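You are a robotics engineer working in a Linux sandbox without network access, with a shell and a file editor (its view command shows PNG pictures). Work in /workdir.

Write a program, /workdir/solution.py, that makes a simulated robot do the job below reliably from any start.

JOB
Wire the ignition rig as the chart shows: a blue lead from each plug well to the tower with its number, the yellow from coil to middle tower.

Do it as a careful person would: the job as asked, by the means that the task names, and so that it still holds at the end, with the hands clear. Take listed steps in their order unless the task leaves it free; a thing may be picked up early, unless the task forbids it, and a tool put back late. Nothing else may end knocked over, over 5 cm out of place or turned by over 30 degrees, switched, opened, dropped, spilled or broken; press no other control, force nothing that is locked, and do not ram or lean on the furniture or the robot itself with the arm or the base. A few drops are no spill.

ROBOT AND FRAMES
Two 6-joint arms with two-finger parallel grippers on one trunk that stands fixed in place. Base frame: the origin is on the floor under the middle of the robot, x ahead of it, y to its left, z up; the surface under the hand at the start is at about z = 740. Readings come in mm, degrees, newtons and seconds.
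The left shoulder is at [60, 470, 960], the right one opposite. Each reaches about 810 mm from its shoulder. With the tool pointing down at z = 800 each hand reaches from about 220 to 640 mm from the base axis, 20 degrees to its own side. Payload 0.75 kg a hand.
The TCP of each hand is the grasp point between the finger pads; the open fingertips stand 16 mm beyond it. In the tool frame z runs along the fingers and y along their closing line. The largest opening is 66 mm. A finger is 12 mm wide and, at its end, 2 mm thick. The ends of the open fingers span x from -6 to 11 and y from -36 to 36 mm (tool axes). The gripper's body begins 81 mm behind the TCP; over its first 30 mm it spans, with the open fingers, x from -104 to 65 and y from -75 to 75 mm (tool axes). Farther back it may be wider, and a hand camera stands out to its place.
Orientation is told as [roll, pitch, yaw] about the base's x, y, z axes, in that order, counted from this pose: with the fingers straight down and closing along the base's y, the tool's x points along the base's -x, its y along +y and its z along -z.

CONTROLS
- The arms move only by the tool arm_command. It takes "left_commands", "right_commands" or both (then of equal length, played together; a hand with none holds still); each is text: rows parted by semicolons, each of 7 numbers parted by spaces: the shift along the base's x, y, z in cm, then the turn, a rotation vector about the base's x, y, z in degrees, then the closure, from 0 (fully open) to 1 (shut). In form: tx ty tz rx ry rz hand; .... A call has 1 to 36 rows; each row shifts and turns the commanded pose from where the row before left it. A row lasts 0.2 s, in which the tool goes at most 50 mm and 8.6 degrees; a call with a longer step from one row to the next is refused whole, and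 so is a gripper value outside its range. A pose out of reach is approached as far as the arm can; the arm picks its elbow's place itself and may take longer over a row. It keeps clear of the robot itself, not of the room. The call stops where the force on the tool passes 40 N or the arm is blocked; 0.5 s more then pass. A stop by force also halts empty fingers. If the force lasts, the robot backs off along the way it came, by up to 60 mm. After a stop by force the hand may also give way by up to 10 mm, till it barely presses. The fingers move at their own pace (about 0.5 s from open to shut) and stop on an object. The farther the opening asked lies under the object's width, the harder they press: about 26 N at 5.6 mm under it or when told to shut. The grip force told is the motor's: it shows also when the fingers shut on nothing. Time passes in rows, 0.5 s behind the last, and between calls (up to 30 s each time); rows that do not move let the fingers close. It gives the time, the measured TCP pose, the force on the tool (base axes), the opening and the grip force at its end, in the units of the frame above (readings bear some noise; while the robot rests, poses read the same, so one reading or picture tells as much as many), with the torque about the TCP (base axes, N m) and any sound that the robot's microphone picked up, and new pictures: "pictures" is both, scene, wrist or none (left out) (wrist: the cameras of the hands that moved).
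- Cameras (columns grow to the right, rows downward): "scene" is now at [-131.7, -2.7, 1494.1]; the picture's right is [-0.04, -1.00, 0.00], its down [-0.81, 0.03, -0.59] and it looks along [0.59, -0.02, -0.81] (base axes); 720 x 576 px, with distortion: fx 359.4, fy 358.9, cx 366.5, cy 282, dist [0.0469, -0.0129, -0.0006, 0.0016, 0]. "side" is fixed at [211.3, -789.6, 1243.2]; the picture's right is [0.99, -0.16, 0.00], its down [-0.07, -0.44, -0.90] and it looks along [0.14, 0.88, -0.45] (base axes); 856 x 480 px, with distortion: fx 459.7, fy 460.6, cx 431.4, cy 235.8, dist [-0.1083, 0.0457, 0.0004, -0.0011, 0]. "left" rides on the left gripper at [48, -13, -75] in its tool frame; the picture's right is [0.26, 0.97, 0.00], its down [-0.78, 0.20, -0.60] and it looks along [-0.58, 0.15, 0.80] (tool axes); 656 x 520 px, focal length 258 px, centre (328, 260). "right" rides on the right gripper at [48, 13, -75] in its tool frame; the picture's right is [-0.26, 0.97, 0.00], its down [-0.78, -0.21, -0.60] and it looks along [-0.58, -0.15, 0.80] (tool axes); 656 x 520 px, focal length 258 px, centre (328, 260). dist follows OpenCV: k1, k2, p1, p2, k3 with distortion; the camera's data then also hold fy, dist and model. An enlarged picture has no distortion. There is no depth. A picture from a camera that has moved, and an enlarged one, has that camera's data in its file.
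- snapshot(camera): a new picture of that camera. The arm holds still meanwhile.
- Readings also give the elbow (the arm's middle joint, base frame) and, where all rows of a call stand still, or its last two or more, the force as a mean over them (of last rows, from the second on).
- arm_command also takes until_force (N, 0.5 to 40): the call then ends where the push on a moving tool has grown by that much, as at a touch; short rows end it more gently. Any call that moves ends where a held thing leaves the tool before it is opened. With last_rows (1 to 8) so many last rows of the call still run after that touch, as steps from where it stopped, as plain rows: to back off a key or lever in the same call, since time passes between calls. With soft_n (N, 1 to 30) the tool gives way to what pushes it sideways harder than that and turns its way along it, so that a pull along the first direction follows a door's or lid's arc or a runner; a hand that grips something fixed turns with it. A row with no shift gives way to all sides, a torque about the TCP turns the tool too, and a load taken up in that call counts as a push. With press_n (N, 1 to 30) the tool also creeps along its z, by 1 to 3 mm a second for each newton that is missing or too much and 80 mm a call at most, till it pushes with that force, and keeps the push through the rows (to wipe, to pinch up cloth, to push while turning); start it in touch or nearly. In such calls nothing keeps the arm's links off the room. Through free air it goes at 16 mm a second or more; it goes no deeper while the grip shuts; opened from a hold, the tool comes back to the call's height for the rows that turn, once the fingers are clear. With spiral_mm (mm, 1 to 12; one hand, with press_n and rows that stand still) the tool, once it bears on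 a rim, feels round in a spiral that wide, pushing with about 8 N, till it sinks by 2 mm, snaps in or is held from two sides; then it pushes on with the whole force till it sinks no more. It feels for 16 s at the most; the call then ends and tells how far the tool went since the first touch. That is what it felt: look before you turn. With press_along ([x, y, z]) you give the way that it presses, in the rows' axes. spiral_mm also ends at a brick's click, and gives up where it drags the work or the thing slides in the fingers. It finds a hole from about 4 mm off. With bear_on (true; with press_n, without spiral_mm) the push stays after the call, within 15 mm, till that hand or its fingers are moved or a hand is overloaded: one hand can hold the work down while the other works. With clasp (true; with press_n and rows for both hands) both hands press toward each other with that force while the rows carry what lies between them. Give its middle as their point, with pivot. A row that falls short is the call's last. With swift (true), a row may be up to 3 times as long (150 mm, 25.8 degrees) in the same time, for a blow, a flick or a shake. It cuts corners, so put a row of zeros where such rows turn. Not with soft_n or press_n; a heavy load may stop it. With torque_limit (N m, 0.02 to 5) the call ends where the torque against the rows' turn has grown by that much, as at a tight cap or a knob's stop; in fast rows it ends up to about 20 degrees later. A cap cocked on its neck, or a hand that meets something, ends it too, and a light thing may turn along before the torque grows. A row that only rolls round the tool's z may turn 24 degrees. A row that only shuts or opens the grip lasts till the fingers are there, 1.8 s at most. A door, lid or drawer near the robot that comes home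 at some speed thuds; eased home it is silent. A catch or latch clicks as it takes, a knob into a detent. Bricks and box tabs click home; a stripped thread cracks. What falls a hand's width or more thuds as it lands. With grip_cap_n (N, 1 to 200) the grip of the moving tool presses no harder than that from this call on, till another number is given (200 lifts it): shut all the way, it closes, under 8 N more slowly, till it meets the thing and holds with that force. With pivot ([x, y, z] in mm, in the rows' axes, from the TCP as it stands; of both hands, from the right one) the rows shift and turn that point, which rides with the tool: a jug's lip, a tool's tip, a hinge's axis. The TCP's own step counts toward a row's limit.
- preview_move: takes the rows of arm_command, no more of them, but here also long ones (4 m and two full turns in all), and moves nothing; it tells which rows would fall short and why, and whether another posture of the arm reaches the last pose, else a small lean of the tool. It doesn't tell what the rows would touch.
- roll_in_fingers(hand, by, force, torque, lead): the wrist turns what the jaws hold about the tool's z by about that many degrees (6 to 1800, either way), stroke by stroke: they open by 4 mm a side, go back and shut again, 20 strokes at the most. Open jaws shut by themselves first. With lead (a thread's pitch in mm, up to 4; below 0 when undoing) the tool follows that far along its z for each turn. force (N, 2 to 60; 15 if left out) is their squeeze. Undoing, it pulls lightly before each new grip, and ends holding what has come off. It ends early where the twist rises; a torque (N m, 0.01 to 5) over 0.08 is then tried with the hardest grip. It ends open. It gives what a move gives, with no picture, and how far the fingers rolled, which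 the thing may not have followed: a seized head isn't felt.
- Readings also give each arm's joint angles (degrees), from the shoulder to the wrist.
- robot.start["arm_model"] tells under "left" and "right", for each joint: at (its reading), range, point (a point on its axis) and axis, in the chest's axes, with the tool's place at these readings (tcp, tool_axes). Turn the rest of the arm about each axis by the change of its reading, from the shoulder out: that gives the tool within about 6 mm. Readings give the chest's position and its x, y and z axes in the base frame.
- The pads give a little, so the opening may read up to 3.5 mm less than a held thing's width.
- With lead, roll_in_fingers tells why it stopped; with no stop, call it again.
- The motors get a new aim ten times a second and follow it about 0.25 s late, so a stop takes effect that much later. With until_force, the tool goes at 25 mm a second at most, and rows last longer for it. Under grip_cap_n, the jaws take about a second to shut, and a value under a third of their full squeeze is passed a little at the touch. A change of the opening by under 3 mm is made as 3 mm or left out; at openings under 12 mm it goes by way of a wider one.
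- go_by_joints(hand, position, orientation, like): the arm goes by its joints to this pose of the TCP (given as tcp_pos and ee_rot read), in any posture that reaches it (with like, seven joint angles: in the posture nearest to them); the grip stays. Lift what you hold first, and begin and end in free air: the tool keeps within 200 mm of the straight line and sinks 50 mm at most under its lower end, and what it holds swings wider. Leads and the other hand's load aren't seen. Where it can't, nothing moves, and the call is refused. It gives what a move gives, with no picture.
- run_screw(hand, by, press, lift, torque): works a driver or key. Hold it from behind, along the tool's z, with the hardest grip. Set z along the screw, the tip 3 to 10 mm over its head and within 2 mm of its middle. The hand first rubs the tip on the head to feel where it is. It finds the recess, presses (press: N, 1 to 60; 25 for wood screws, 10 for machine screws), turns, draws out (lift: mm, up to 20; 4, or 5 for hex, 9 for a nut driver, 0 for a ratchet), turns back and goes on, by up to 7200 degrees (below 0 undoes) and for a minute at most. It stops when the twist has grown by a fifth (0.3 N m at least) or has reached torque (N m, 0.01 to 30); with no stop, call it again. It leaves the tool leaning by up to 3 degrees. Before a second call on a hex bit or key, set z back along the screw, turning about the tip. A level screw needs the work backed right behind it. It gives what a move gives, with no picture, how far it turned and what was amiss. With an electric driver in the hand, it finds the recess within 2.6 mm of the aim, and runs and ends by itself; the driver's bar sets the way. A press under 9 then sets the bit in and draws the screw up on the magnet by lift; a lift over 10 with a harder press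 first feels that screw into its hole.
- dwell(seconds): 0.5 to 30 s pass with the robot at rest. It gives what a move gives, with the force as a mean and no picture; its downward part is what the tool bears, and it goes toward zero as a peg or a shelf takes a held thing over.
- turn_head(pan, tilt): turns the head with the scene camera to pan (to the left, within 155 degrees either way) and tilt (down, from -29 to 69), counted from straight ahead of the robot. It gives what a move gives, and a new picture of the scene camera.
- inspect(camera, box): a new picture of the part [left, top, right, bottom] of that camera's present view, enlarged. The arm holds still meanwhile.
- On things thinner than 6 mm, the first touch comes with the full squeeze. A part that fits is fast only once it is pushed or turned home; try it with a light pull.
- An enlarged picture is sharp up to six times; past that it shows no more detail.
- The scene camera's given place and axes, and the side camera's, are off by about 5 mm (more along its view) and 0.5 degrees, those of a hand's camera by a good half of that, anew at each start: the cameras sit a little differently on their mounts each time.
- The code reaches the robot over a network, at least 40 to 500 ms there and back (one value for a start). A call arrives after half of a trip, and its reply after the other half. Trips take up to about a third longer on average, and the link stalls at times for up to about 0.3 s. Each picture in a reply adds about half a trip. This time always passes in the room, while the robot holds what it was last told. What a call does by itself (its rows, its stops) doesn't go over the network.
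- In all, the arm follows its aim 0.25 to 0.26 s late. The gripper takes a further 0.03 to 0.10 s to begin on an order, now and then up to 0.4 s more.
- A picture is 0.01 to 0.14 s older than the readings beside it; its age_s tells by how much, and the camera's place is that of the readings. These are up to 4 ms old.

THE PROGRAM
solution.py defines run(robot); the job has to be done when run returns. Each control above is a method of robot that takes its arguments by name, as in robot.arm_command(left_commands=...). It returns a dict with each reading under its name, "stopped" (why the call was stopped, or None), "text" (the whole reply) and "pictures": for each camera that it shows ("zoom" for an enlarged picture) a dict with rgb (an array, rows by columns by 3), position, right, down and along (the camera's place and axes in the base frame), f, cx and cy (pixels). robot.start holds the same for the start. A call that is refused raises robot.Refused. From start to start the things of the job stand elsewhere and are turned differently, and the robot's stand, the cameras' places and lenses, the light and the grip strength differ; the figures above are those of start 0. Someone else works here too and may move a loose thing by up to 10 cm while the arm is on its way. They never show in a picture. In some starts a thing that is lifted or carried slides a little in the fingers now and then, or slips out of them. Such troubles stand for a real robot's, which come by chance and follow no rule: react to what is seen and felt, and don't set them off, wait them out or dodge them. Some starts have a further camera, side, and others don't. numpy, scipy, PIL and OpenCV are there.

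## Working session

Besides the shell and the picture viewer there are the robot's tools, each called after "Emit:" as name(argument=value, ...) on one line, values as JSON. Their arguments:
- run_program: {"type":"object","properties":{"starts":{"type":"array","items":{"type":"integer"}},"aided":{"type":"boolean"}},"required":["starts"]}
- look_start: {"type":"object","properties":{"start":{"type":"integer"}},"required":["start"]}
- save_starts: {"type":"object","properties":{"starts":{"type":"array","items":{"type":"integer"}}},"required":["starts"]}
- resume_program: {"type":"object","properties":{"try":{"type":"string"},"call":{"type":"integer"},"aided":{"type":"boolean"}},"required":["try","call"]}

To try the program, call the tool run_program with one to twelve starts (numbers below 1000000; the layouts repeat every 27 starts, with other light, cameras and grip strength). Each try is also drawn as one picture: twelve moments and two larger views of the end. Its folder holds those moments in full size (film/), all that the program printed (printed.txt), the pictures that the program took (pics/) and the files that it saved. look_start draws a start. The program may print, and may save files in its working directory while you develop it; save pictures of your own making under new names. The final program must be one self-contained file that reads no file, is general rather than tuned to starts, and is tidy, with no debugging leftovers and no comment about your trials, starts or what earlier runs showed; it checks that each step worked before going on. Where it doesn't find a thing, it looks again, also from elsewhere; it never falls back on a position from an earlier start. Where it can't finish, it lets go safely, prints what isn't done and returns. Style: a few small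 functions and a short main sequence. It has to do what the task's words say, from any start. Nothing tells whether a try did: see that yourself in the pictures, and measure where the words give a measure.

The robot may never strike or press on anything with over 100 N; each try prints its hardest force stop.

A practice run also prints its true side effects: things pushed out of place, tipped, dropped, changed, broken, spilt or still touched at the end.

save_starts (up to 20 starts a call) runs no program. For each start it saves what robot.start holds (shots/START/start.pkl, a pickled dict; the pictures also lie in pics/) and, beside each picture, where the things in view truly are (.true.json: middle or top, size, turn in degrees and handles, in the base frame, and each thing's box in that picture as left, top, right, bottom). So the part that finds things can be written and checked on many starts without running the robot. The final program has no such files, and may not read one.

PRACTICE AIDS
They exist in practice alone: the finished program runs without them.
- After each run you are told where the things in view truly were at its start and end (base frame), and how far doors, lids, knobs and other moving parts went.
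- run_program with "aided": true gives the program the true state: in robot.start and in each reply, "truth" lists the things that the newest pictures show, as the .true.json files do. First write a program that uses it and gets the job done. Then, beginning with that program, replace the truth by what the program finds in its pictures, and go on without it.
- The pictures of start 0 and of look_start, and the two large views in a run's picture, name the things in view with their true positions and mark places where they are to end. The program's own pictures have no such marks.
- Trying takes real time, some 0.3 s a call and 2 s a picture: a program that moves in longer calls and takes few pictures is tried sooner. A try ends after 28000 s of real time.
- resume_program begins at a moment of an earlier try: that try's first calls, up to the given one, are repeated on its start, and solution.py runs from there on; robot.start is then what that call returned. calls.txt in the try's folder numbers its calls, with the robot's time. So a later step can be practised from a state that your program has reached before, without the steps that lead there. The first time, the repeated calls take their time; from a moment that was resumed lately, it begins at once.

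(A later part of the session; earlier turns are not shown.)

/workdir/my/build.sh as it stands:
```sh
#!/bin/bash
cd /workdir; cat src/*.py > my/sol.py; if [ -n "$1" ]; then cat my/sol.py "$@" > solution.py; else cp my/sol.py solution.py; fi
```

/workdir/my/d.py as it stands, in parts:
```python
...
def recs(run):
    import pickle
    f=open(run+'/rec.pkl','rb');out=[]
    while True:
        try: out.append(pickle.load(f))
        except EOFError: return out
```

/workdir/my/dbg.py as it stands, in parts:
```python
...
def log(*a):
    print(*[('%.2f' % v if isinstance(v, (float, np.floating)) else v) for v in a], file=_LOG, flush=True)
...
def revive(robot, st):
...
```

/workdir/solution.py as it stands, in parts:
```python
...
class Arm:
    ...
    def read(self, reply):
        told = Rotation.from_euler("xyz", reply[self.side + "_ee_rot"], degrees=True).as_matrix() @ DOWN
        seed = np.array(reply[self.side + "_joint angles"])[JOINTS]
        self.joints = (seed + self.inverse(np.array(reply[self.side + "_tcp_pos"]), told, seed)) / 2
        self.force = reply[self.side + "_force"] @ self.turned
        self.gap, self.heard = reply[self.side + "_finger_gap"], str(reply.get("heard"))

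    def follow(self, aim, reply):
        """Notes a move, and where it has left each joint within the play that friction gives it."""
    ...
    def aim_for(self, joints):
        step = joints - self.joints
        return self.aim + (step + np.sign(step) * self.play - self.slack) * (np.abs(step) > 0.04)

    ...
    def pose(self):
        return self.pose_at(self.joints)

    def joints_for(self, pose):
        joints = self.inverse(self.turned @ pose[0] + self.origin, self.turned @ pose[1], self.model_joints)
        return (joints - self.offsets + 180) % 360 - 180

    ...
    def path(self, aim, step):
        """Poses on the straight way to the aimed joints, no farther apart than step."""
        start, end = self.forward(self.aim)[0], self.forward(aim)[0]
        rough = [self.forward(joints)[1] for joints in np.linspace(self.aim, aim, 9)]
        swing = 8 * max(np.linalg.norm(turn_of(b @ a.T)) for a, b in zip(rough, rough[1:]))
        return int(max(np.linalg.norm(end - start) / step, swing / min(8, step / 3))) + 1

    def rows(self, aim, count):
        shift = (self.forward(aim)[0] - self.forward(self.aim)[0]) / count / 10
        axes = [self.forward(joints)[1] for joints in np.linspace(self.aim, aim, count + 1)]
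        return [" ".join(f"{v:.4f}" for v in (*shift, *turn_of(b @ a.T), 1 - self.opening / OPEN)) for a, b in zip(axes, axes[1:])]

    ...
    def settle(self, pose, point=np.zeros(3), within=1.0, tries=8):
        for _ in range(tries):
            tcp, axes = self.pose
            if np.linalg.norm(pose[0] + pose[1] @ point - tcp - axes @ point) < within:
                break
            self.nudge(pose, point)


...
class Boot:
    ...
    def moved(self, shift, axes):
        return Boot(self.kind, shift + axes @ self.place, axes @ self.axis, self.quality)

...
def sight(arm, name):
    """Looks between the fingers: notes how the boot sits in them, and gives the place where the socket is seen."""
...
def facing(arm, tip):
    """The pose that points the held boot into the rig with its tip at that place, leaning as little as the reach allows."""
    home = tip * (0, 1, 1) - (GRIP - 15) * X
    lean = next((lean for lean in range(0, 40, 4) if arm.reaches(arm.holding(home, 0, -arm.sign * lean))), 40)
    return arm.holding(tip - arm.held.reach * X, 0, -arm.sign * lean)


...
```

View /workdir/my/a.png

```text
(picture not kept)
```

```bash
cd /workdir && awk '/^take 16/,/^sight 19/' runs/014_start11/log.txt | cut -c1-170
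```

```text
take 16 right gray [-109.9 -111.6    8.6] off [-1.1  0.8  0.3] yaw -88 q 0.41 [0.01, -0.34, -0.94]
   . 124.1 r [-110.5 -112.1   40. ] lag [-0.4  1.6 -1.   0.7 -0.9 -0.7] F [0.3 1.2 1.4] gap 26.90 
   . 124.8 r [-110.9 -112.5   26.6] lag [-0.4  1.5 -1.6  0.7 -0.9 -0.5] F [-2.7 -3.5  1.9] gap 26.90 
   . 125.8 r [-109.3 -110.7   26.7] lag [-0.3  1.4 -1.7  0.7 -0.3 -0.5] F [-3.1 -3.6  0.8] gap 26.90 
   . 126.6 r [-110.  -110.    20.9] lag [-0.4  1.6 -1.   0.7 -0.6 -0.7] F [1.9 0.2 1.5] gap 26.90 
   . 127.4 r [-110.5 -110.4   19.6] lag [-0.7  1.4 -0.8  0.7 -1.1 -1.1] F [-0.5  0.4  3.4] gap 26.90 
   . 128.3 r [-110.5 -110.4   19.6] lag [-0.7  1.4 -0.8  0.7 -1.  -1.1] F [-0.   0.   4.8] gap 18.40 
   . 129.3 r [-110.4 -110.8   19.6] lag [-0.7  1.4 -0.8  0.8 -1.1 -1.1] F [-1.1 -0.6  7.3] gap 10.00 
held [ 2.6  0.  10.7] 10.00
   . 130.9 l [-120.5  363.5   62.6] lag [-0.2 -1.5 -1.   1.1 -0.8 -1. ] F [ 0.4  1.7 -3.7] gap 11.10 
   . 130.9 r [-110.1 -101.    62.7] lag [-0.3 -1.2 -1.3  1.  -0.7 -0.9] F [-0.9 -1.6 -3.2] gap 9.90 
   . 132.4 l [-119.8  358.8  130.1] lag [-0.4 -1.9 -0.3  1.1 -1.  -0.8] F [-0.4  1.4 -2.9] gap 11.10 
   . 132.4 r [-110.2  -96.6  130.8] lag [-0.4 -1.3 -0.9  0.8 -0.8 -0.8] F [-0.4 -0.9 -3.5] gap 9.90 
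   . 135.8 r [-92.3   6.5 187.3] lag [-0.2 -0.8 -1.4 -0.1 -0.5 -0.8] F [-0.3  0.6 -2.7] gap 9.90 
   . 135.8 l [-90.4 362.9 188.1] lag [-0.2 -0.9 -0.3 -0.   0.1 -0.4] F [ 4.2 -4.3 -1.8] gap 11.10 
   . 137.4 r [-68.1  24.6 122. ] lag [-0.4  1.9 -2.4  0.   0.4 -0.4] F [-4.1 -3.8  1.1] gap 9.90 
   . 138.6 r [-64.2  25.1  66.3] lag [-0.4  2.  -2.   0.   0.8 -0.4] F [0.8 2.  1.7] gap 9.90 
   . 139.3 r [-48.9  24.4  61.6] lag [-0.4  1.8 -2.7  0.1  1.1 -0.6] F [-4.1 -3.   1. ] gap 13.60 
   . 140.1 r [-47.1  26.   64. ] lag [-0.2  1.7 -2.7 -0.2  1.2 -0.2] F [-3.3 -4.1  0.6] gap 15.10 
sight 17 tower 2 held [ 3.8 -1.  13.1] tilt 15 dtip [ 0.4 -3.5 -0.4] 0.21 socket [ 0.   2.8 -3.1] 0.10
   . 141.2 r [-40.7  30.1  65.6] lag [-0.5  1.9 -3.   0.5  1.3 -1.1] F [-4.6 -4.2  0.7] gap 15.30 
   . 142.0 r [-39.9  30.   64.8] lag [-0.4  2.  -3.  -0.1  1.3 -0.8] F [-4.7 -4.5  1. ] gap 15.30 
   . 142.8 r [-38.   29.8  63.6] lag [-0.4  2.  -3.2 -0.4  1.6 -0.5] F [-5.2 -3.8  0.9] gap 15.30 
   . 143.6 r [-36.1  28.3  64.7] lag [-0.2  1.9 -2.9 -0.2  1.1 -0.2] F [-5.1 -2.7  1.3] gap 15.30 
   . 144.4 r [-36.   29.   64.7] lag [-0.   1.8 -2.8  0.1  0.8 -0.3] F [-3.9 -2.3  1.4] gap 15.30 
   . 145.2 r [-35.2  30.1  62.9] lag [-0.4  1.9 -3.   0.2  0.9 -0.8] F [-4.  -3.7  1. ] gap 15.30 
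   . 145.9 r [-31.9  30.7  64.3] lag [-0.5  1.9 -3.1  0.2  1.3 -1.1] F [-5.8 -4.5  0.5] gap 15.30 
   . 146.7 r [-31.6  30.5  64.5] lag [-0.5  2.  -3.3 -0.3  1.4 -0.5] F [-8.5 -6.   2. ] gap 15.30 
push 5 [ 3.1  1.  -0.2] [0.2 0.3 0.4]
   . 147.5 r [-31.   31.4  65. ] lag [-0.7  1.6 -2.7 -1.   0.3 -0.2] F [-8.5 -1.7  2.8] gap 15.30 
push 9 [3.7 1.5 0.4] [ 0.2  0.2 -0.2]
   . 148.3 r [-24.   30.   68.4] lag [-0.8  1.6 -2.9 -0.5  0.7 -0.4] F [-6.6 -2.7  1.9] gap 15.30 
push 13 [11.   0.2  4.4] [ 0.3 -0.9 -0.3]
   . 149.2 r [-21.7  30.3  69.8] lag [-1.9  1.4 -3.  -1.3 -0.2 -1. ] F [-21.9  -6.4   1.2] gap 15.30 
push 17 [13.1  0.1  5.5] [-0.  -0.2 -0.6]
   . 150.2 r [-21.9  30.3  69.2] lag [-2.6  1.3 -3.6 -1.9 -0.3 -0.8] F [-26.8  -9.1   2.8] gap 15.30 
push 21 [12.9  0.3  4.8] [-0.2 -0.  -0.2]
   . 151.0 r [-21.6  30.5  69.4] lag [-3.2  1.2 -3.7 -2.4 -0.5 -0.8] F [-27.6  -4.1   1.6] gap 15.30 
push 25 [13.2  0.6  5. ] [-0.2 -0.1 -0.2]
   . 151.8 r [-21.6  30.5  69.4] lag [-3.8  1.1 -4.1 -2.8 -0.7 -0.7] F [-32.6  -5.    1.1] gap 15.30 
push 28 [13.2  0.7  5. ] [-0.3 -0.1 -0.1]
   . 152.6 r [-21.3  30.7  69.1] lag [-4.2  0.9 -4.1 -3.3 -0.8 -0.7] F [-37.   -4.9   1.8] gap 15.30 
push 31 [13.5  0.9  4.7] [-0.2 -0.1 -0.1]
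   . 153.8 r [-20.9  32.3  69.4] lag [0. 0. 0. 0. 0. 0.] F [2.  3.8 0.8] gap 15.30 {'stopped': 'stopped in row 1 (right hand): the force on the tool passed its limit at 4
   . 154.6 r [-20.7  34.   72.5] lag [-0.2  0.5 -1.3 -0.3 -0.6 -0.5] F [-14.2 -10.6  -1.2] gap 15.30 
pushed False 31 [14.   3.7  7.9]
   . 155.6 r [-53.7  30.7  64.6] lag [ 0.3 -1.6  0.5 -0.3 -0.2  0.4] F [ 5.2  6.5 -2.3] gap 15.30 
   . 156.3 r [-60.8  30.1  65. ] lag [ 0.1 -1.6  0.5  0.3  0.2 -0.2] F [ 4.3  5.3 -2.7] gap 15.30 
   . 157.1 r [-48.7  27.   64.9] lag [-0.1  1.3 -0.9  0.3  0.2 -0.1] F [-4.3 -4.3  0.4] gap 15.30 
   . 157.9 r [-45.9  29.6  63.7] lag [-0.1  1.2 -0.7 -0.2  0.1  0.4] F [-4.8 -4.   1.8] gap 15.30 
sight 18 tower 2 held [ 4.2 -0.4 11. ] tilt -6 dtip [ -0.6   2.5 -15. ] 0.33 socket [ 0.2 -0.7  0. ] 0.07
   . 159.7 r [-41.2  43.3  82.8] lag [-0.1  1.2 -0.7  0.4  0.4 -0.7] F [-6.  -5.2  0.1] gap 15.30 
   . 160.7 r [-35.1  24.7  66.3] lag [ 0.2  1.2 -0.9 -0.4  0.4 -0. ] F [-7.1 -5.3 -0.5] gap 15.30 
   . 161.4 r [-33.5  24.5  63.5] lag [ 0.2  0.9 -0.4 -0.2  0.   0. ] F [-5.7 -5.8  0.7] gap 15.30 
   . 162.2 r [-33.9  26.2  63.9] lag [ 0.1 -1.8  0.6 -0.  -0.4 -0.1] F [ 5.2  3.4 -2.1] gap 15.30 
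   . 163.0 r [-34.2  25.9  63.9] lag [-0.2  0.7 -0.2  0.  -0.1 -0.5] F [-1.2 -0.2  0.1] gap 15.30 
   . 163.8 r [-30.4  25.4  65. ] lag [-0.1  0.6 -0.   0.  -0.3 -0.6] F [-0.4  0.5  1.1] gap 15.30 
   . 164.6 r [-32.   24.2  63.5] lag [ 0.1  0.6  0.3  0.   0.2 -0.6] F [0.9 1.7 0.9] gap 15.30 
   . 165.4 r [-30.1  25.5  65.4] lag [-0.2  0.7 -0.1  0.  -0.3 -0.6] F [-6.6 -4.8 -0.6] gap 15.30 
   . 166.2 r [-26.7  24.8  64.9] lag [-0.2  0.9 -0.4  0.  -0.4 -0.4] F [-8.5 -7.   2.2] gap 15.30 
   . 166.9 r [-25.4  25.   65.3] lag [-0.2  1.1 -0.7 -0.2 -0.  -0.4] F [-11.6  -7.1   1.8] gap 15.30 
push 5 [ 4.1 -0.1  0.8] [ 0.  0. -0.]
   . 167.7 r [-25.7  25.1  64.8] lag [-0.6  0.4  0.  -0.5 -0.1 -0.5] F [-0.4  4.   2.7] gap 15.30 
push 9 [3.8 0.  0.3] [-0.1 -0.   0.2]
   . 168.5 r [-25.3  24.7  64.7] lag [-1.2  0.3 -0.1 -0.8 -0.5 -0.3] F [-5.6  2.4  2.1] gap 15.30 
push 13 [ 4.2 -0.3  0.3] [-0.2 -0.1  0.4]
   . 169.2 r [-22.9  24.   64.9] lag [-1.6  0.2 -0.2 -1.2 -0.5  0.2] F [-11.2   1.6  -2.7] gap 15.30 
push 17 [ 6.6 -0.7  0.7] [ 0.  -0.5  0.9]
   . 170.3 r [-20.8  24.2  65.3] lag [-2.3  0.1 -0.4 -1.7 -0.7 -0. ] F [-14.3   0.4  -1.7] gap 15.30 
push 21 [ 8.8 -0.6  1.1] [ 0.  -0.6  0.7]
   . 171.2 r [-20.5  24.1  65.4] lag [-3.   0.1 -1.  -2.1 -1.  -0.6] F [-23.3  -0.7  -3.2] gap 15.30 
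push 25 [ 9.  -0.9  1.1] [-0.2 -0.4  0.3]
   . 172.0 r [-20.2  24.4  65.4] lag [-3.5 -0.2 -0.8 -2.6 -1.5 -1. ] F [-33.3  -5.4  -2.2] gap 15.30 
push 28 [ 9.2 -0.8  1. ] [-0.3 -0.2 -0. ]
   . 172.8 r [-20.2  24.4  65.3] lag [-4.  -0.2 -1.2 -3.  -1.6 -1.2] F [-29.3  -0.   -2.2] gap 15.30 
push 31 [ 9.3 -0.9  0.9] [-0.3 -0.2 -0.3]
   . 173.6 r [-20.1  24.4  65.3] lag [-4.4 -0.2 -1.4 -3.3 -1.7 -1.3] F [-36.2  -3.1  -3.1] gap 15.30 
push 31 [ 9.4 -1.   0.9] [-0.3 -0.2 -0.4]
   . 174.3 r [-20.1  24.4  65.3] lag [-4.4 -0.2 -1.5 -3.3 -1.7 -1.3] F [-36.1  -2.8  -2.1] gap 15.30 
   . 175.3 r [-20.3  24.6  65.5] lag [ 0.  -0.5  0.1 -0.1 -0.  -0.6] F [5.1 5.4 3.6] gap 15.30 
pushed False 31 [ 9.1 -0.8  1.1]
   . 176.4 r [-56.8  21.2  65.8] lag [ 0.1 -1.7  0.6  0.4 -0.4 -0.5] F [ 6.5  6.1 -2.2] gap 15.30 
   . 177.2 r [-43.4  23.6  64.9] lag [-0.2  1.4 -1.1  0.3  0.6 -0.7] F [-6.9 -4.9  0.7] gap 15.30 
   . 178.0 r [-39.8  25.5  63.9] lag [-0.1  1.  -0.5 -0.   0.1 -0.4] F [-7.  -4.9  0.7] gap 15.30 
sight 19 tower 2 held [ 4.1 -0.4 11.3] tilt -2 dtip [-0.3  0.3  3.1] 0.34 socket [-0.1 -0.4 -0.4] 0.15
```

```bash
cd /workdir && awk '/^sight 26/,/^sight 28/' runs/014_start11/log.txt | cut -c1-150; echo; awk '/^sight 30/,/^sight 31/' runs/014_start11/log.txt | cut -c1-150
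```

```text
sight 26 tower 4 held [ 3.5 -0.5  8.9] tilt 20 dtip [ 0.8 -0.6 -1.1] 0.36 socket [ 0.1 -0.4 -0.6] 0.19
   . 287.4 r [-40.5 -25.6  64.3] lag [-0.   1.2 -0.4 -0.7 -0.3  1.1] F [-4.  -3.4  0.8] gap 15.50 
   . 288.2 r [-37.5 -27.1  62.5] lag [ 0.   1.  -0.4  0.3 -0.1  0.2] F [-2.9 -2.2  0.9] gap 15.50 
   . 289.0 r [-40.3 -25.   62.3] lag [ 0.2  1.  -0.5  0.1  0.5  0.5] F [-4.4 -3.9  1.3] gap 15.50 
   . 289.8 r [-40.3 -26.2  63.1] lag [ 0.2  1.  -0.3 -0.2  0.   0.9] F [-4.2 -2.6  0.9] gap 15.50 
   . 290.6 r [-37.9 -25.2  63.4] lag [-0.2  0.9  0.3 -0.1 -0.6  0.5] F [0.3 0.9 1.6] gap 15.50 
   . 291.4 r [-36.9 -25.3  63.7] lag [-0.2  1.   0.4  0.  -0.6  0.3] F [0.7 0.4 1.8] gap 15.50 
   . 292.1 r [-36.8 -25.2  63.4] lag [-0.3  1.   0.4  0.2 -0.5  0.3] F [0.4 0.3 1.5] gap 15.50 
   . 292.9 r [-35.3 -27.8  60.9] lag [-0.2  1.1 -0.7  0.3  0.3  0.3] F [-4.1 -3.   0.8] gap 15.50 
   . 293.7 r [-34.6 -27.6  61.4] lag [-0.2  1.1 -0.9 -0.3 -0.2  0.4] F [-11.2  -7.    3.3] gap 15.50 
   . 294.5 r [-34.2 -26.6  60.3] lag [-0.5  1.1 -1.3 -0.7 -0.9 -0.3] F [-20.  -12.2   6.2] gap 15.60 
push 5 [ 0.4 -1.1 -3.1] [-0.3  0.6 -0.5]
   . 295.5 r [-34.4 -27.1  57.1] lag [-0.9  0.5  0.  -0.2 -0.3  0.2] F [-3.6  1.9  3.7] gap 15.60 
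push 9 [ 0.4 -1.1 -5.9] [-0.1  0.   0.2]
   . 296.3 r [-34.4 -26.9  56.7] lag [-1.3  0.7 -0.2 -0.9 -0.6  0.4] F [-11.6   2.3   5.8] gap 15.50 
push 13 [ 0.4 -0.9 -6.3] [ 0.1 -0.   0.2]
   . 297.1 r [-34.1 -27.3  56.5] lag [-1.8  0.7 -0.6 -1.3 -0.6  0.8] F [-16.   -0.7   4.2] gap 15.50 
push 17 [ 0.7 -1.1 -6.5] [ 0.  -0.   0.4]
   . 297.8 r [-34.2 -27.1  56.5] lag [-0.2 -0.1  0.2 -0.1 -0.3  0.4] F [-2.2  1.4  2.3] gap 15.50 
pushed False 17 [ 0.5 -1.  -6.6]
   . 298.8 r [-57.4 -27.4  63.8] lag [ 0.3 -1.4  0.9 -0.3 -0.5  1. ] F [ 4.3  4.7 -2.1] gap 15.50 
   . 299.6 r [-49.9 -27.8  61.9] lag [-0.2  1.4 -0.8  0.4  0.3  0.4] F [-4.1 -3.6  0.7] gap 15.50 
   . 300.4 r [-46.  -25.3  61.5] lag [-0.2  1.1 -0.5  0.3  0.1  0.4] F [-4.  -3.6  1.2] gap 15.50 
sight 27 tower 4 held [ 3.8 -0.5  8.6] tilt 13 dtip [-1.  -0.4 -4.6] 0.39 socket [ 0.3 -0.1 -1.3] 0.13
   . 301.7 r [-39.7 -22.4  63.8] lag [-0.1  1.3 -1.   0.4  0.8  0.1] F [-4.8 -3.9  0.8] gap 15.50 
   . 302.5 r [-37.  -25.4  62. ] lag [ 0.2  1.1 -0.5 -0.2  0.4  0.7] F [-4.5 -3.4  0.9] gap 15.50 
   . 303.4 r [-35.8 -24.2  62. ] lag [-0.1  1.  -0.2 -0.4 -0.2  0.7] F [-4.5 -3.8  0.8] gap 15.50 
   . 304.2 r [-34.3 -25.2  62.3] lag [-0.1  0.9 -0.1 -0.1 -0.1  0.6] F [-3.  -1.9  1.5] gap 15.50 
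   . 305.0 r [-34.6 -24.9  62.2] lag [-0.1  0.9 -0.1  0.   0.2  0.3] F [-1.1  0.8  1.7] gap 15.50 
   . 305.8 r [-33.2 -25.1  61.6] lag [-0.3  1.  -0.3  0.3 -0.1  0.1] F [-4.6 -1.7  1.4] gap 15.50 
   . 306.6 r [-32.1 -25.6  61.7] lag [-0.3  1.2 -0.6 -0.1  0.1  0.2] F [-6.4 -4.1  2.1] gap 15.50 
   . 307.3 r [-31.8 -25.1  61.9] lag [-0.5  1.3 -0.7 -0.8 -0.6  0.3] F [-14.6  -6.6   5.3] gap 15.50 
push 5 [ 1.1  0.4 -0.4] [-0.1  0.7 -0.1]
   . 308.1 r [-31.5 -25.2  60.6] lag [-0.6  0.4  0.1 -0.9 -0.6  0.6] F [-4.1  0.9  5.1] gap 15.50 
push 9 [ 1.4  0.2 -1.5] [-0.2  0.5 -0.1]
   . 308.9 r [-31.4 -25.4  60. ] lag [-1.1  0.4 -0.3 -1.2 -0.7  0.5] F [-10.1  -0.4   5.6] gap 15.50 
push 13 [ 1.5  0.1 -2.1] [-0.1  0.3 -0.1]
   . 309.7 r [-30.8 -25.6  60.1] lag [-1.6  0.4 -0.6 -1.5 -0.9  0.5] F [-14.9  -1.1   5.2] gap 15.50 
push 17 [ 2.2 -0.1 -1.9] [-0.1  0.2 -0.1]
   . 310.5 r [-25.7 -26.5  61.5] lag [ 0.4 -0.2  0.2  0.4  0.8  0.8] F [ 5.2  3.3 -0.5] gap 15.30 
pushed False 17 [ 7.4 -0.7  0. ]
   . 311.4 r [-62.7 -27.   61.3] lag [ 0.3 -1.4  0.5 -0.  -0.1  0.9] F [ 5.   5.4 -2.9] gap 15.30 
   . 312.2 r [-47.9 -27.6  61.6] lag [-0.1  1.3 -0.7  0.1  0.1  0.2] F [-4.1 -4.1  0.8] gap 15.10 
   . 313.0 r [-43.5 -25.6  60.9] lag [-0.1  1.3 -0.9  0.1  0.2  0.2] F [-2.9 -2.7  1.3] gap 15.10 
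sight 28 tower 4 held [ 4.3 -0.4  7.7] tilt 10 dtip [ 0.1  0.2 -2.9] 0.34 socket [ 0.2 -0.6 -0.5] 0.15

sight 30 well 4 held [7.8 0.6 6.9] tilt 18 dtip [ 1.3  1.  -3.3] 0.34 socket [0.4 0.3 1.6] 0.11
   . 348.8 l [-45.8 134.1  72.8] lag [-0.3 -3.4  0.2  0.4 -0.3 -0.7] F [ 5.4 -8.5 -2.5] gap 17.30 
   . 349.6 l [-44.9 135.3  75.6] lag [-0.1 -3.1 -0.2 -0.   0.2 -0.3] F [ 5.3 -7.7 -1.9] gap 17.30 
   . 350.4 l [-43.5 136.3  76.6] lag [-0.1 -0.4 -1.1  0.1  0.5 -0.5] F [-4.7  7.1  0.1] gap 17.30 
   . 351.1 l [-42.5 135.   74.2] lag [-0.2 -0.5 -0.9  0.5  0.5 -1. ] F [-5.3  7.6  0.7] gap 17.30 
   . 351.9 l [-41.1 135.2  73.7] lag [-0.2 -0.5 -1.  -0.   0.5 -0.5] F [-5.3  7.3  1.7] gap 17.30 
   . 352.7 l [-39.4 134.9  74.3] lag [-0.3 -0.6 -0.8 -0.6 -0.1 -0.2] F [-8.8  8.1  1.1] gap 17.30 
   . 353.5 l [-38.7 134.7  74.1] lag [-0.5 -0.6 -0.8 -0.8 -0.9 -0.7] F [-15.4  14.6   4.4] gap 17.30 
push 5 [ 1.6 -0.3 -0.8] [0.2 0.5 0.3]
   . 354.3 l [-38.6 134.6  72.9] lag [-1.  -1.  -0.5 -0.6 -0.2 -0.9] F [-6.   0.6  5. ] gap 17.30 
push 9 [ 1.8 -0.5 -2. ] [0.1 0.4 0.2]
   . 355.0 l [-34.8 136.2  73.8] lag [-1.4 -1.  -0.6 -0.9 -0.3 -0.1] F [-8.7  4.2  0.1] gap 17.20 
push 13 [ 5.6  0.7 -0.8] [ 0.3 -0.  -0.3]
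   . 356.0 l [-32.4 137.   73.3] lag [-2.2 -1.  -1.2 -1.5  0.1  0.1] F [-11.5   0.5  -2.6] gap 17.20 
push 17 [ 8.   1.1 -1.2] [ 0.1 -0.1 -0.8]
   . 357.0 l [-29.  137.1  73.9] lag [-2.9 -1.  -1.2 -2.2  0.1  0.3] F [-17.4   1.5  -2.5] gap 17.20 
push 21 [11.5  1.1 -0.5] [-0.1 -0.2 -1. ]
   . 358.0 l [-25.9 137.   74.2] lag [-3.7 -1.2 -1.4 -2.5 -0.2 -0.3] F [-23.1   4.4  -2.6] gap 17.20 
push 25 [14.6  1.3 -0.1] [-0.  -0.3 -0.6]
   . 359.0 l [-25.4 137.1  74. ] lag [-4.6 -1.  -2.  -2.9 -0.4 -0.7] F [-25.7   5.6  -2. ] gap 17.20 
push 28 [15.   1.4 -0.4] [ 0.1 -0.2 -0.5]
   . 359.8 l [-23.9 137.1  74. ] lag [-5.1 -1.3 -1.7 -3.2 -0.8 -0.9] F [-27.6   7.7  -0.7] gap 17.20 
push 31 [16.5  1.7 -0.4] [ 0.2 -0.3 -0.2]
   . 360.6 l [-23.  136.9  73.8] lag [-5.7 -1.4 -1.8 -3.5 -1.  -1. ] F [-31.5  10.4  -1.7] gap 17.20 
push 31 [17.4  1.5 -0.5] [ 0.4 -0.4 -0.3]
   . 361.4 l [-20.4 136.8  74. ] lag [-5.7 -1.5 -1.5 -3.2 -1.  -1.1] F [-29.7   8.9  -3.5] gap 17.20 
   . 362.5 l [-20.3 136.1  74.1] lag [-0.1 -1.7 -0.5  0.1  0.4 -0.7] F [-0.4 -0.1  0.6] gap 17.20 
pushed False 31 [20.2  0.6 -0. ]
   . 363.6 l [-28.9 136.6  78.6] lag [0. 0. 0. 0. 0. 0.] F [-13.6  11.7   1.4] gap 17.20 {'stopped': 'stopped in row 2 (left hand): the force on the t
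   . 364.8 l [-31.1 137.4  79.3] lag [0. 0. 0. 0. 0. 0.] F [-0.5  2.3 -7.2] gap 17.20 {'stopped': 'stopped in row 2 (left hand): the force on the tool
   . 365.9 l [-36.6 137.7  80.9] lag [0. 0. 0. 0. 0. 0.] F [-9.3 10.  -0.1] gap 17.20 {'stopped': 'stopped in row 2 (left hand): the force on the tool
   . 367.2 l [-38.6 137.4  81.9] lag [0. 0. 0. 0. 0. 0.] F [ 1.3 -1.2 -4.9] gap 17.20 {'stopped': 'stopped in row 2 (left hand): the force on the tool
   . 368.0 l [-38.8 137.1  81.9] lag [ 0.9  1.6 -0.1  1.5  1.7 -0.3] F [10.  -2.5 -0.9] gap 17.20 
   . 368.8 l [-38.8 137.5  81.7] lag [1.9 1.9 0.2 2.1 2.8 0.2] F [20.4 -9.8 -1.4] gap 17.20 
   . 369.6 l [-52.2 136.5  76.7] lag [2.2 2.  1.  1.7 1.9 0.6] F [ 19.9 -10.3   5.9] gap 7.80 
sight 31 well 4 held [ 0.6 -0.5 10. ] tilt 42 dtip [ 2.4  1.1 19.5] 0.15 socket [-0.5  1.5 -4. ] 0.17
```

```bash
cd /workdir && cut -c1-220 my/e4.py | head -60; grep -l "press_n\|spiral" my/*.py; grep -n inspect runs/014_start11/calls.txt | cut -c1-110 | tail -22; head -3 runs/014_start11/calls.txt | cut -c1-200
```

```text
import base64
ST=pickle.loads(base64.b64decode(b'gASVMxAAAAAAAAB9lCiMBGxlZnSUfZQojARzaWRllGgBjARzaWdulEsBjAxtb2RlbF9qb2ludHOUjBZudW1weS5fY29yZS5tdWx0aWFycmF5lIwMX3JlY29uc3RydWN0lJOUjAVudW1weZSMB25kYXJyYXmUk5RLAIWUQwFilIeUUpQoSwFLBoWUa
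def run(robot):
    arms=[]
    for side,lag in (('left',[.2,1,-1.6,0,1.1,-.1]),('right',[0,1.3,-2.5,0,1.5,0])):
        A=Arm.__new__(Arm);A.__dict__.update(ST[side]);A.robot=robot;A.read(robot.start);A.aim=A.joints+lag;A.slack=A.play*[1,1,-1,0,1,0]
        A.camera=View(dict(rgb=np.zeros((520,656,3)),f=258,cx=328,cy=260,right=X,down=Y,along=Z),A.eye,A.axes);arms.append(A)
    L,R=arms
    S={L:SOCKETS['well 2'],R:SOCKETS['tower 2']};Rr=attitude(0,20)
    for A in (R,L):
        h=Boot(A.h['kind'],A.h['place'],A.h['axis'])
        K=np.array([3,5,5,1.1,3,.5])
        for x in (-2,2,5):
            A.nudge((S[A]+x*X-Rr@h.tip,Rr),h.tip);log('enter',x,'tip',h.moved(*A.pose).tip-S[A])
            if x<0: lag0=A.aim-A.joints
        for f in range(4,33,4):
            J=A.forward(A.joints+A.offsets)[2];J[:3]+=np.radians(np.cross(J[3:].T,A.pose[1]@h.tip)).T
            ok=drive({A:A.joints+lag0+np.degrees(J[0])/1000*f/K});log('push',f,'tip',h.moved(*A.pose).tip-S[A],turn_of(A.pose[1]@Rr.T))
            if not ok or _LAST.get('heard'): break
        drive({A:A.joints+lag0-A.slack});log('rest','tip',h.moved(*A.pose).tip-S[A])
        A.opening=26;drive({A:A.aim})
        dump('free',A.look(h.moved(*A.pose).surroundings(18)),pose=A.pose,h=h.__dict__,gap=A.gap,S=S[A])
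        move({A:(A.pose[0]+[-30,0,70],Rr)})
97:97 123.0 s inspect
112:112 140.2 s inspect
134:134 158.0 s inspect
158:158 178.1 s inspect
174:174 190.5 s inspect
194:194 208.1 s inspect
210:210 220.2 s inspect
230:230 238.5 s inspect
231:231 238.6 s inspect
235:235 249.2 s inspect
253:253 267.0 s inspect
270:270 286.3 s inspect
288:288 300.4 s inspect
304:304 313.1 s inspect
320:320 325.2 s inspect
343:343 347.7 s inspect
368:368 369.7 s inspect
384:384 385.1 s inspect
385:385 385.3 s inspect
406:406 404.2 s inspect
436:436 430.9 s inspect
437:437 431.0 s inspect
1 2.0 s arm_command
2 2.1 s snapshot
3 2.4 s inspect
```

```bash
cd /workdir && cat > my/exp.py <<'E'
# usage: python3 my/exp.py runs/X call file.py  -> solution.py with ST = arms' state at that call
import sys,pickle,base64,subprocess;sys.path.insert(0,'/workdir/my')
from d import recs
run,call,f=sys.argv[1:4]
t=float([l for l in open(run+'/calls.txt') if l.split()[0]==call][0].split()[1])
st=[r for r in recs(run) if r['reply']['clock']<=t+.06][-1]['st']
open('/tmp/st.py','w').write("\nimport base64\nST=pickle.loads(base64.b64decode(%r))\n"%base64.b64encode(pickle.dumps(st)))
subprocess.run(['my/build.sh','my/dbg.py','/tmp/st.py',f])
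E
cat > my/e5.py <<'E'
def run(robot):
    L,R=revive(robot,ST)
    A=R;name='tower 4'
    mouth=sight(A,name);tip=A.held.tip
    tcp,axes=facing(A,mouth)
    A.settle((tcp-25*X,axes),tip)
    rng=np.random.default_rng(1)
    for n in (1,4,12):
        E=[]
        for i in range(14):
            goal=tcp-25*X+rng.uniform(-2.5,2.5,3)
            q=A.joints_for((goal,axes));q0=A.joints;aim=A.aim_for(q)
            r=robot.arm_command(right_commands=';'.join(A.rows(aim,n)));A.follow(aim,r)
            e=A.pose[0]+A.pose[1]@tip-goal-axes@tip;E.append(e)
            log(n,'step',(q-q0).round(2).tolist(),'err',(A.joints-q).round(2).tolist(),'lag',(A.aim-A.joints).round(2).tolist(),e)
        log('rms',n,np.sqrt(np.mean(np.array(E)**2,0)))
    A.settle((tcp-8*X,axes),tip)
    A.settle((tcp-3*X,axes),tip)
    log('before',A.held.moved(*A.pose).tip-mouth)
    r=robot.arm_command(right_commands=';'.join(['0 0 0 0 0 0 1']*3),press_n=25,press_along=list(A.turned@X),spiral_mm=3)
    A.read(r);log(r['text']);log('after',A.held.moved(*A.pose).tip-mouth)
    sight(A,name)
E
python3 my/exp.py runs/014_start11 270 my/e5.py
```

```text
(no output)
```

Emit:
resume_program(try="014_start11", call=270)

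```text
start 11: the program ran to its end; ended at 370 s after 54 calls; force stops 2, the hardest at 40 N; side effects: ign lead2 a is still touched; ign lead2 b is still touched; picture: runs/015_start11/film.png
truly, at the start (base frame, mm): ignition lead middle [260.0, 69.0, 745.0]; plug boot middle [250.0, 324.0, 749.0], turned -174.0 degrees; tower boot middle [268.0, -180.0, 748.0], turned 1.0 degrees; ignition lead middle [290.0, -34.0, 745.0]; plug boot middle [296.0, 221.0, 749.0], turned -178.0 degrees; tower boot middle [284.0, -283.0, 748.0], turned -2.0 degrees; ignition lead middle [331.0, -23.0, 745.0]; plug boot middle [331.0, 232.0, 749.0], turned -176.0 degrees; tower boot middle [331.0, -273.0, 748.0], turned -1.0 degrees; ignition lead middle [378.0, 8.0, 745.0]; plug boot middle [373.0, 263.0, 749.0], turned -175.0 degrees; tower boot middle [383.0, -242.0, 748.0], turned 1.0 degrees; coil lead middle [436.0, 67.0, 745.0]; tower boot middle [440.0, 236.0, 748.0], turned -1.0 degrees; tower boot middle [432.0, -103.0, 748.0], turned 179.0 degrees; flange nut middle [385.0, 380.0, 746.0], turned -90.0 degrees
truly, at the end (base frame, mm): ignition lead middle [259.0, 69.0, 745.0]; plug boot middle [250.0, 324.0, 750.0], turned -178.0 degrees; tower boot middle [268.0, -180.0, 748.0], turned 2.0 degrees; ignition lead middle [290.0, -34.0, 745.0]; plug boot middle [296.0, 222.0, 750.0], turned 179.0 degrees; tower boot middle [284.0, -283.0, 749.0], turned -1.0 degrees; ignition lead middle [349.0, 4.0, 834.0]; plug boot middle [411.0, 194.0, 907.0], turned -59.0 degrees; tower boot middle [475.0, -151.0, 791.0], turned -133.0 degrees; ignition lead middle [341.0, 19.0, 761.0]; plug boot middle [486.0, 150.0, 802.0], turned 91.0 degrees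; tower boot middle [372.0, -202.0, 749.0], turned -154.0 degrees; coil lead middle [260.0, -44.0, 749.0]; tower boot middle [274.0, 125.0, 749.0], turned -169.0 degrees; tower boot middle [243.0, -213.0, 748.0], turned -7.0 degrees; flange nut middle [385.0, 380.0, 746.0], turned -90.0 degrees
```

```bash
cd /workdir && grep -v '^   \.' runs/015_start11/log.txt | cut -c1-420
```

```text
sight 1 tower 4 held [ 3.5 -0.5  8.9] tilt 20 dtip [ 0.8 -0.6 -1.1] 0.36 socket [ 0.4 -0.6 -1. ] 0.20
1 step [0.16, 0.71, -0.91, 0.3, 0.64, 0.04] err [0.03, -0.14, 0.37, 0.09, 0.05, 0.08] lag [0.16, 1.28, -0.55, 0.18, 0.22, 0.59] [-1.9 -1.4 -0.8]
1 step [-0.52, -0.15, -0.17, 0.08, -0.12, -0.69] err [0.23, 0.16, -0.23, -0.0, 0.41, 0.38] lag [-0.27, -1.25, -0.32, 0.18, -0.49, 0.17] [-1.1  0.8 -0.5]
1 step [-0.13, -0.25, 0.24, 0.02, -0.31, -0.32] err [-0.08, 0.13, -0.22, -0.08, -0.48, 0.01] lag [-0.2, -1.38, 0.41, 0.25, -0.31, 0.16] [2.1 1.9 0.5]
1 step [0.61, -0.34, 0.64, -0.16, 0.46, 0.73] err [-0.19, -0.1, 0.11, -0.18, -0.43, -0.28] lag [0.19, -1.27, 0.3, 0.27, 0.42, 0.59] [ 1.8 -0.2  0.9]
1 step [0.07, 0.41, -0.41, 0.2, 0.38, 0.14] err [0.11, -0.16, 0.34, 0.02, 0.35, 0.24] lag [0.08, 1.25, -0.54, 0.41, 0.07, 0.35] [-2.4 -1.9 -0.7]
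1 step [-0.46, -0.18, 0.19, -0.03, -0.64, -0.51] err [0.02, 0.21, -0.29, 0.15, 0.07, -0.08] lag [-0.13, -1.32, 0.25, 0.28, -0.3, 0.28] [ 0.5  1.  -0.5]
1 step [0.16, -0.48, 0.37, -0.1, 0.16, 0.16] err [-0.1, -0.02, -0.1, 0.14, -0.14, -0.17] lag [0.17, -1.31, 0.35, 0.1, 0.15, 0.6] [1.  0.5 0.7]
1 step [0.16, 0.03, -0.22, -0.0, 0.44, 0.04] err [-0.06, -0.04, 0.01, 0.31, 0.24, -0.13] lag [0.23, -1.3, -0.15, -0.2, -0.09, 0.7] [-0.6 -0.9 -0.2]
1 step [-0.15, 0.77, -0.85, -0.19, -0.19, -0.19] err [0.1, -0.2, 0.39, -0.2, -0.02, 0.14] lag [-0.08, 1.26, -0.54, -0.16, -0.37, 0.4] [-1.6 -0.9 -0. ]
1 step [-0.03, -0.69, 0.79, 0.03, -0.22, 0.12] err [0.0, 0.23, -0.48, -0.23, -0.22, -0.23] lag [-0.04, -1.33, 0.44, 0.03, -0.15, 0.79] [2.6 2.6 0.9]
1 step [-0.13, 0.08, 0.33, 0.18, 0.04, 0.18] err [0.1, -0.09, 0.32, -0.08, -0.15, 0.36] lag [-0.18, 1.12, 0.12, 0.27, -0.03, 0.44] [-1.5 -0.3 -0.7]
1 step [-0.0, 0.3, -1.09, 0.34, 0.7, -0.61] err [0.01, -0.02, 0.02, 0.1, 0.27, 0.08] lag [-0.19, 1.14, -0.39, 0.17, -0.13, 0.2] [-0.7 -0.9 -0.3]
1 step [0.3, -0.12, 0.81, -0.53, -0.81, 0.73] err [-0.26, 0.15, -0.55, 0.39, 0.02, -0.52] lag [0.27, -1.37, 0.65, -0.37, -0.45, 0.88] [2.9 1.  1.2]
1 step [0.29, -0.32, 0.38, -0.22, 0.3, 0.34] err [0.07, 0.0, -0.02, -0.05, -0.21, -0.04] lag [0.2, -1.37, 0.67, -0.32, 0.06, 0.92] [0.1 1.3 0.3]
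rms 1 [1.7 1.3 0.7]
4 step [-0.49, 0.07, -0.1, 0.18, 0.12, -0.48] err [0.07, -0.06, 0.27, -0.03, 0.01, 0.16] lag [-0.08, 1.05, -0.1, -0.13, 0.05, 0.6] [-1.5 -0.8 -0.9]
4 step [0.08, 0.2, -0.43, 0.0, 0.05, 0.0] err [-0.06, -0.01, -0.44, 0.08, 0.22, -0.14] lag [0.18, 1.06, -0.16, -0.21, -0.16, 0.74] [1.9 1.1 2.1]
4 step [0.37, 0.03, 0.48, -0.19, -0.18, 0.53] err [0.02, -0.02, 0.02, -0.34, -0.35, 0.33] lag [0.15, 1.05, 0.32, 0.05, -0.11, 0.43] [1.  1.  0.7]
4 step [-0.61, -0.06, -0.01, 0.53, 0.24, -1.04] err [0.0, 0.05, 0.04, 0.15, 0.43, -0.33] lag [-0.05, -1.36, 0.3, 0.05, -0.24, 0.6] [-1.2 -1.5 -1.2]
4 step [0.23, -0.44, 0.63, -0.36, -0.62, 0.78] err [-0.11, -0.05, -0.37, 0.32, -0.1, -0.62] lag [0.27, -1.32, 0.69, -0.42, -0.44, 1.38] [2.  2.  2.2]
4 step [0.16, 1.03, -1.02, -0.11, 0.49, 0.4] err [0.11, -0.25, 0.81, -0.25, -0.5, 0.45] lag [0.15, 1.3, -0.62, -0.18, 0.36, 0.93] [-2.7 -1.3 -1.4]
4 step [-0.23, -0.6, 0.59, -0.02, -0.05, -0.21] err [-0.03, 0.42, -0.76, -0.01, 0.33, 0.04] lag [-0.01, -1.49, 0.64, -0.16, -0.27, 0.73] [ 2.4  1.4 -0. ]
4 step [0.2, 0.45, -0.46, 0.14, 0.03, -0.08] err [0.02, -0.37, 0.75, -0.52, -0.47, 0.56] lag [0.17, 1.24, -0.11, 0.5, 0.16, 0.17] [-1.2 -1.8  0.2]
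4 step [0.13, -0.3, -0.12, 0.5, 0.55, -0.42] err [-0.05, 0.3, -0.29, 0.57, 0.27, -0.35] lag [0.22, -1.42, -0.33, 0.09, 0.19, 0.36] [-0.5  0.  -2. ]
4 step [-0.52, 0.02, 0.09, -0.48, -0.55, -0.22] err [0.14, -0.09, -0.11, -0.16, 0.25, -0.03] lag [-0.12, -1.34, 0.28, 0.1, -0.35, 0.39] [-0.1  0.8  1.4]
4 step [0.02, 0.14, -0.11, 0.21, -0.04, 0.09] err [-0.12, -0.13, 0.1, 0.18, -0.47, -0.02] lag [-0.01, 1.07, -0.32, 0.07, 0.11, 0.57] [0.8 0.6 0.8]
4 step [0.64, -0.37, 0.45, -0.34, 0.59, 0.64] err [-0.23, 0.05, -0.41, 0.17, 0.48, -0.36] lag [0.31, -1.34, 0.59, -0.26, -0.07, 0.93] [ 2.  -1.1  1.2]
4 step [-0.05, 0.62, -0.54, 0.05, -0.31, -0.15] err [0.13, -0.11, 0.5, -0.27, -0.33, 0.28] lag [-0.02, 1.14, -0.41, 0.17, -0.05, 0.49] [-1.8 -0.5 -1.1]
4 step [0.09, 0.03, 0.21, -0.11, -0.18, 0.39] err [-0.09, -0.0, -0.01, -0.04, -0.33, 0.17] lag [0.27, 1.11, 0.1, 0.21, 0.28, 0.48] [1.2 0.4 0.4]
rms 4 [1.6 1.2 1.3]
12 step [-0.5, -0.44, 0.1, 0.38, 0.47, -1.08] err [0.09, 0.22, -0.19, 0.48, 0.9, -0.36] lag [-0.02, -1.45, 0.3, -0.11, -0.32, 0.68] [-2.3 -1.5 -2.2]
12 step [0.37, -0.08, 0.56, -0.86, -1.22, 1.22] err [-0.17, -0.26, -0.32, 0.2, -0.1, -0.46] lag [0.35, -1.19, 0.62, -0.47, -0.52, 1.29] [2.7 1.6 3.9]
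12 step [-0.17, 0.37, 0.01, -0.01, 0.17, -0.06] err [-0.04, -0.14, 0.44, -0.08, -0.5, 0.16] lag [0.19, 1.31, 0.17, -0.38, 0.28, 0.97] [-0.6 -0.6 -0.6]
12 step [0.4, -0.17, 0.13, -0.15, 0.38, 0.42] err [0.03, 0.15, -0.07, -0.25, 0.87, 0.12] lag [0.36, -1.2, 0.24, -0.22, -0.29, 1.01] [-1.  -3.  -1.4]
12 step [0.09, 0.12, -0.39, 0.32, -0.66, -0.11] err [0.19, -0.1, 0.25, -0.02, -0.44, 0.14] lag [0.17, 1.26, -0.51, -0.04, -0.15, 0.71] [-1.3  1.8 -0. ]
12 step [-0.47, 0.39, -0.86, 0.26, 0.65, -0.67] err [0.01, 0.16, -0.1, 0.01, 0.0, -0.05] lag [-0.04, 1.1, -0.41, -0.05, 0.15, 0.77] [ 0.   0.3 -1. ]
12 step [-0.09, -0.33, -0.05, 0.17, 0.26, -0.24] err [0.07, 0.29, -0.49, 0.24, 0.42, 0.17] lag [-0.11, -1.55, 0.08, -0.29, -0.27, 0.6] [ 0.2  0.9 -0.6]
12 step [0.14, -0.22, 1.13, -0.66, -1.0, 0.54] err [0.15, 0.04, -0.34, -0.41, 0.21, 0.38] lag [-0.07, -1.59, 0.92, -0.05, -0.78, 0.38] [1.1 1.5 1.7]
12 step [-0.59, 0.09, 0.01, 0.62, -0.17, -1.02] err [0.01, -0.1, 0.43, 0.02, -0.66, -0.01] lag [-0.28, 0.87, 0.47, 0.09, -0.12, 0.23] [-0.9  0.5 -0.8]
12 step [0.43, -0.65, 0.38, -0.16, 0.75, 0.55] err [-0.24, 0.17, -0.22, 0.29, 0.22, -0.61] lag [0.16, -1.66, 0.7, -0.36, -0.04, 1.0] [ 1.1 -1.2 -0.8]
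12 step [-0.12, 0.31, -0.2, -0.23, -0.37, 0.24] err [0.11, 0.02, 0.16, -0.11, -0.25, 0.37] lag [-0.15, 0.69, 0.04, -0.25, -0.08, 0.64] [-0.8  0.6 -0.7]
12 step [0.26, 0.08, -0.44, 0.11, 0.54, -0.07] err [-0.05, -0.03, 0.17, -0.08, 0.2, -0.03] lag [0.1, 0.73, -0.13, -0.02, 0.02, 0.51] [-0.6 -1.9 -0.7]
12 step [0.05, 0.04, -0.53, 0.26, 0.12, -0.2] err [0.02, -0.06, 0.19, -0.17, 0.11, 0.15] lag [0.08, 0.79, -0.33, 0.16, -0.09, 0.32] [-0.7 -1.3 -0.4]
12 step [-0.09, -0.03, 0.44, -0.09, -0.62, 0.12] err [0.0, 0.05, 0.14, 0.06, -0.69, -0.16] lag [-0.1, 0.77, 0.03, -0.07, 0.3, 0.64] [ 0.1  1.7 -0.7]
rms 12 [1.2 1.5 1.4]
before [-2.6 -0.5 -0.3]
clock: 369.7
left_tcp_pos: [402.9, 184.7, 917.6]
left_ee_rot: [-0.9, -19.6, 25.4]
left_force: [-0.7, 1.6, -0.3]
left_mean force: [-3.38, 2.99, -0.37]
left_wrist_torque: [-0.12, -0.04, 0.01]
left_finger_gap: 11.2
left_grip_force: 32.3
left_joint angles: [47.9, 17.2, 0.0, 97.0, -21.3, 60.8, 82.8]
left_elbow: [158.1, 361.9, 1229.0]
right_tcp_pos: [469.4, -150.0, 800.6]
right_ee_rot: [0.1, -17.4, -1.3]
right_force: [-1.8, -0.8, 7.9]
right_mean force: [-12.78, -6.42, 4.01]
right_wrist_torque: [0.01, -0.15, -0.02]
right_finger_gap: 15.5
right_grip_force: 32.0
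right_joint angles: [42.5, 37.2, 0.0, 87.8, -17.3, 43.5, 55.2]
right_elbow: [229.1, -315.1, 1162.9]
right joints allow a turn about the tool's z of: [120.0, -230.0]
the right tool went since the first touch: [8.7, -1.2, -1.1]
chest position: [-0.3, 0.0, 959.9]
chest axes: [[1.0, 0.0, 0.0002], [0.0, 1.0, 0.0], [-0.0002, 0.0, 1.0]]
head pan, tilt: [8.1, 44.6]
stops so far: 2, the hardest at 40 N
stopped in row 3 (right hand): it sank and bears again, or is held from two sides; the commanded pose is now the measured one
after [10.1  0.4 -2.2]
sight 2 tower 4 held [ 3.8 -0.5  8.6] tilt 16 dtip [-0.6 -0.5 -3.2] 0.34 socket [ 0.7 -1.  -0.9] 0.29
```

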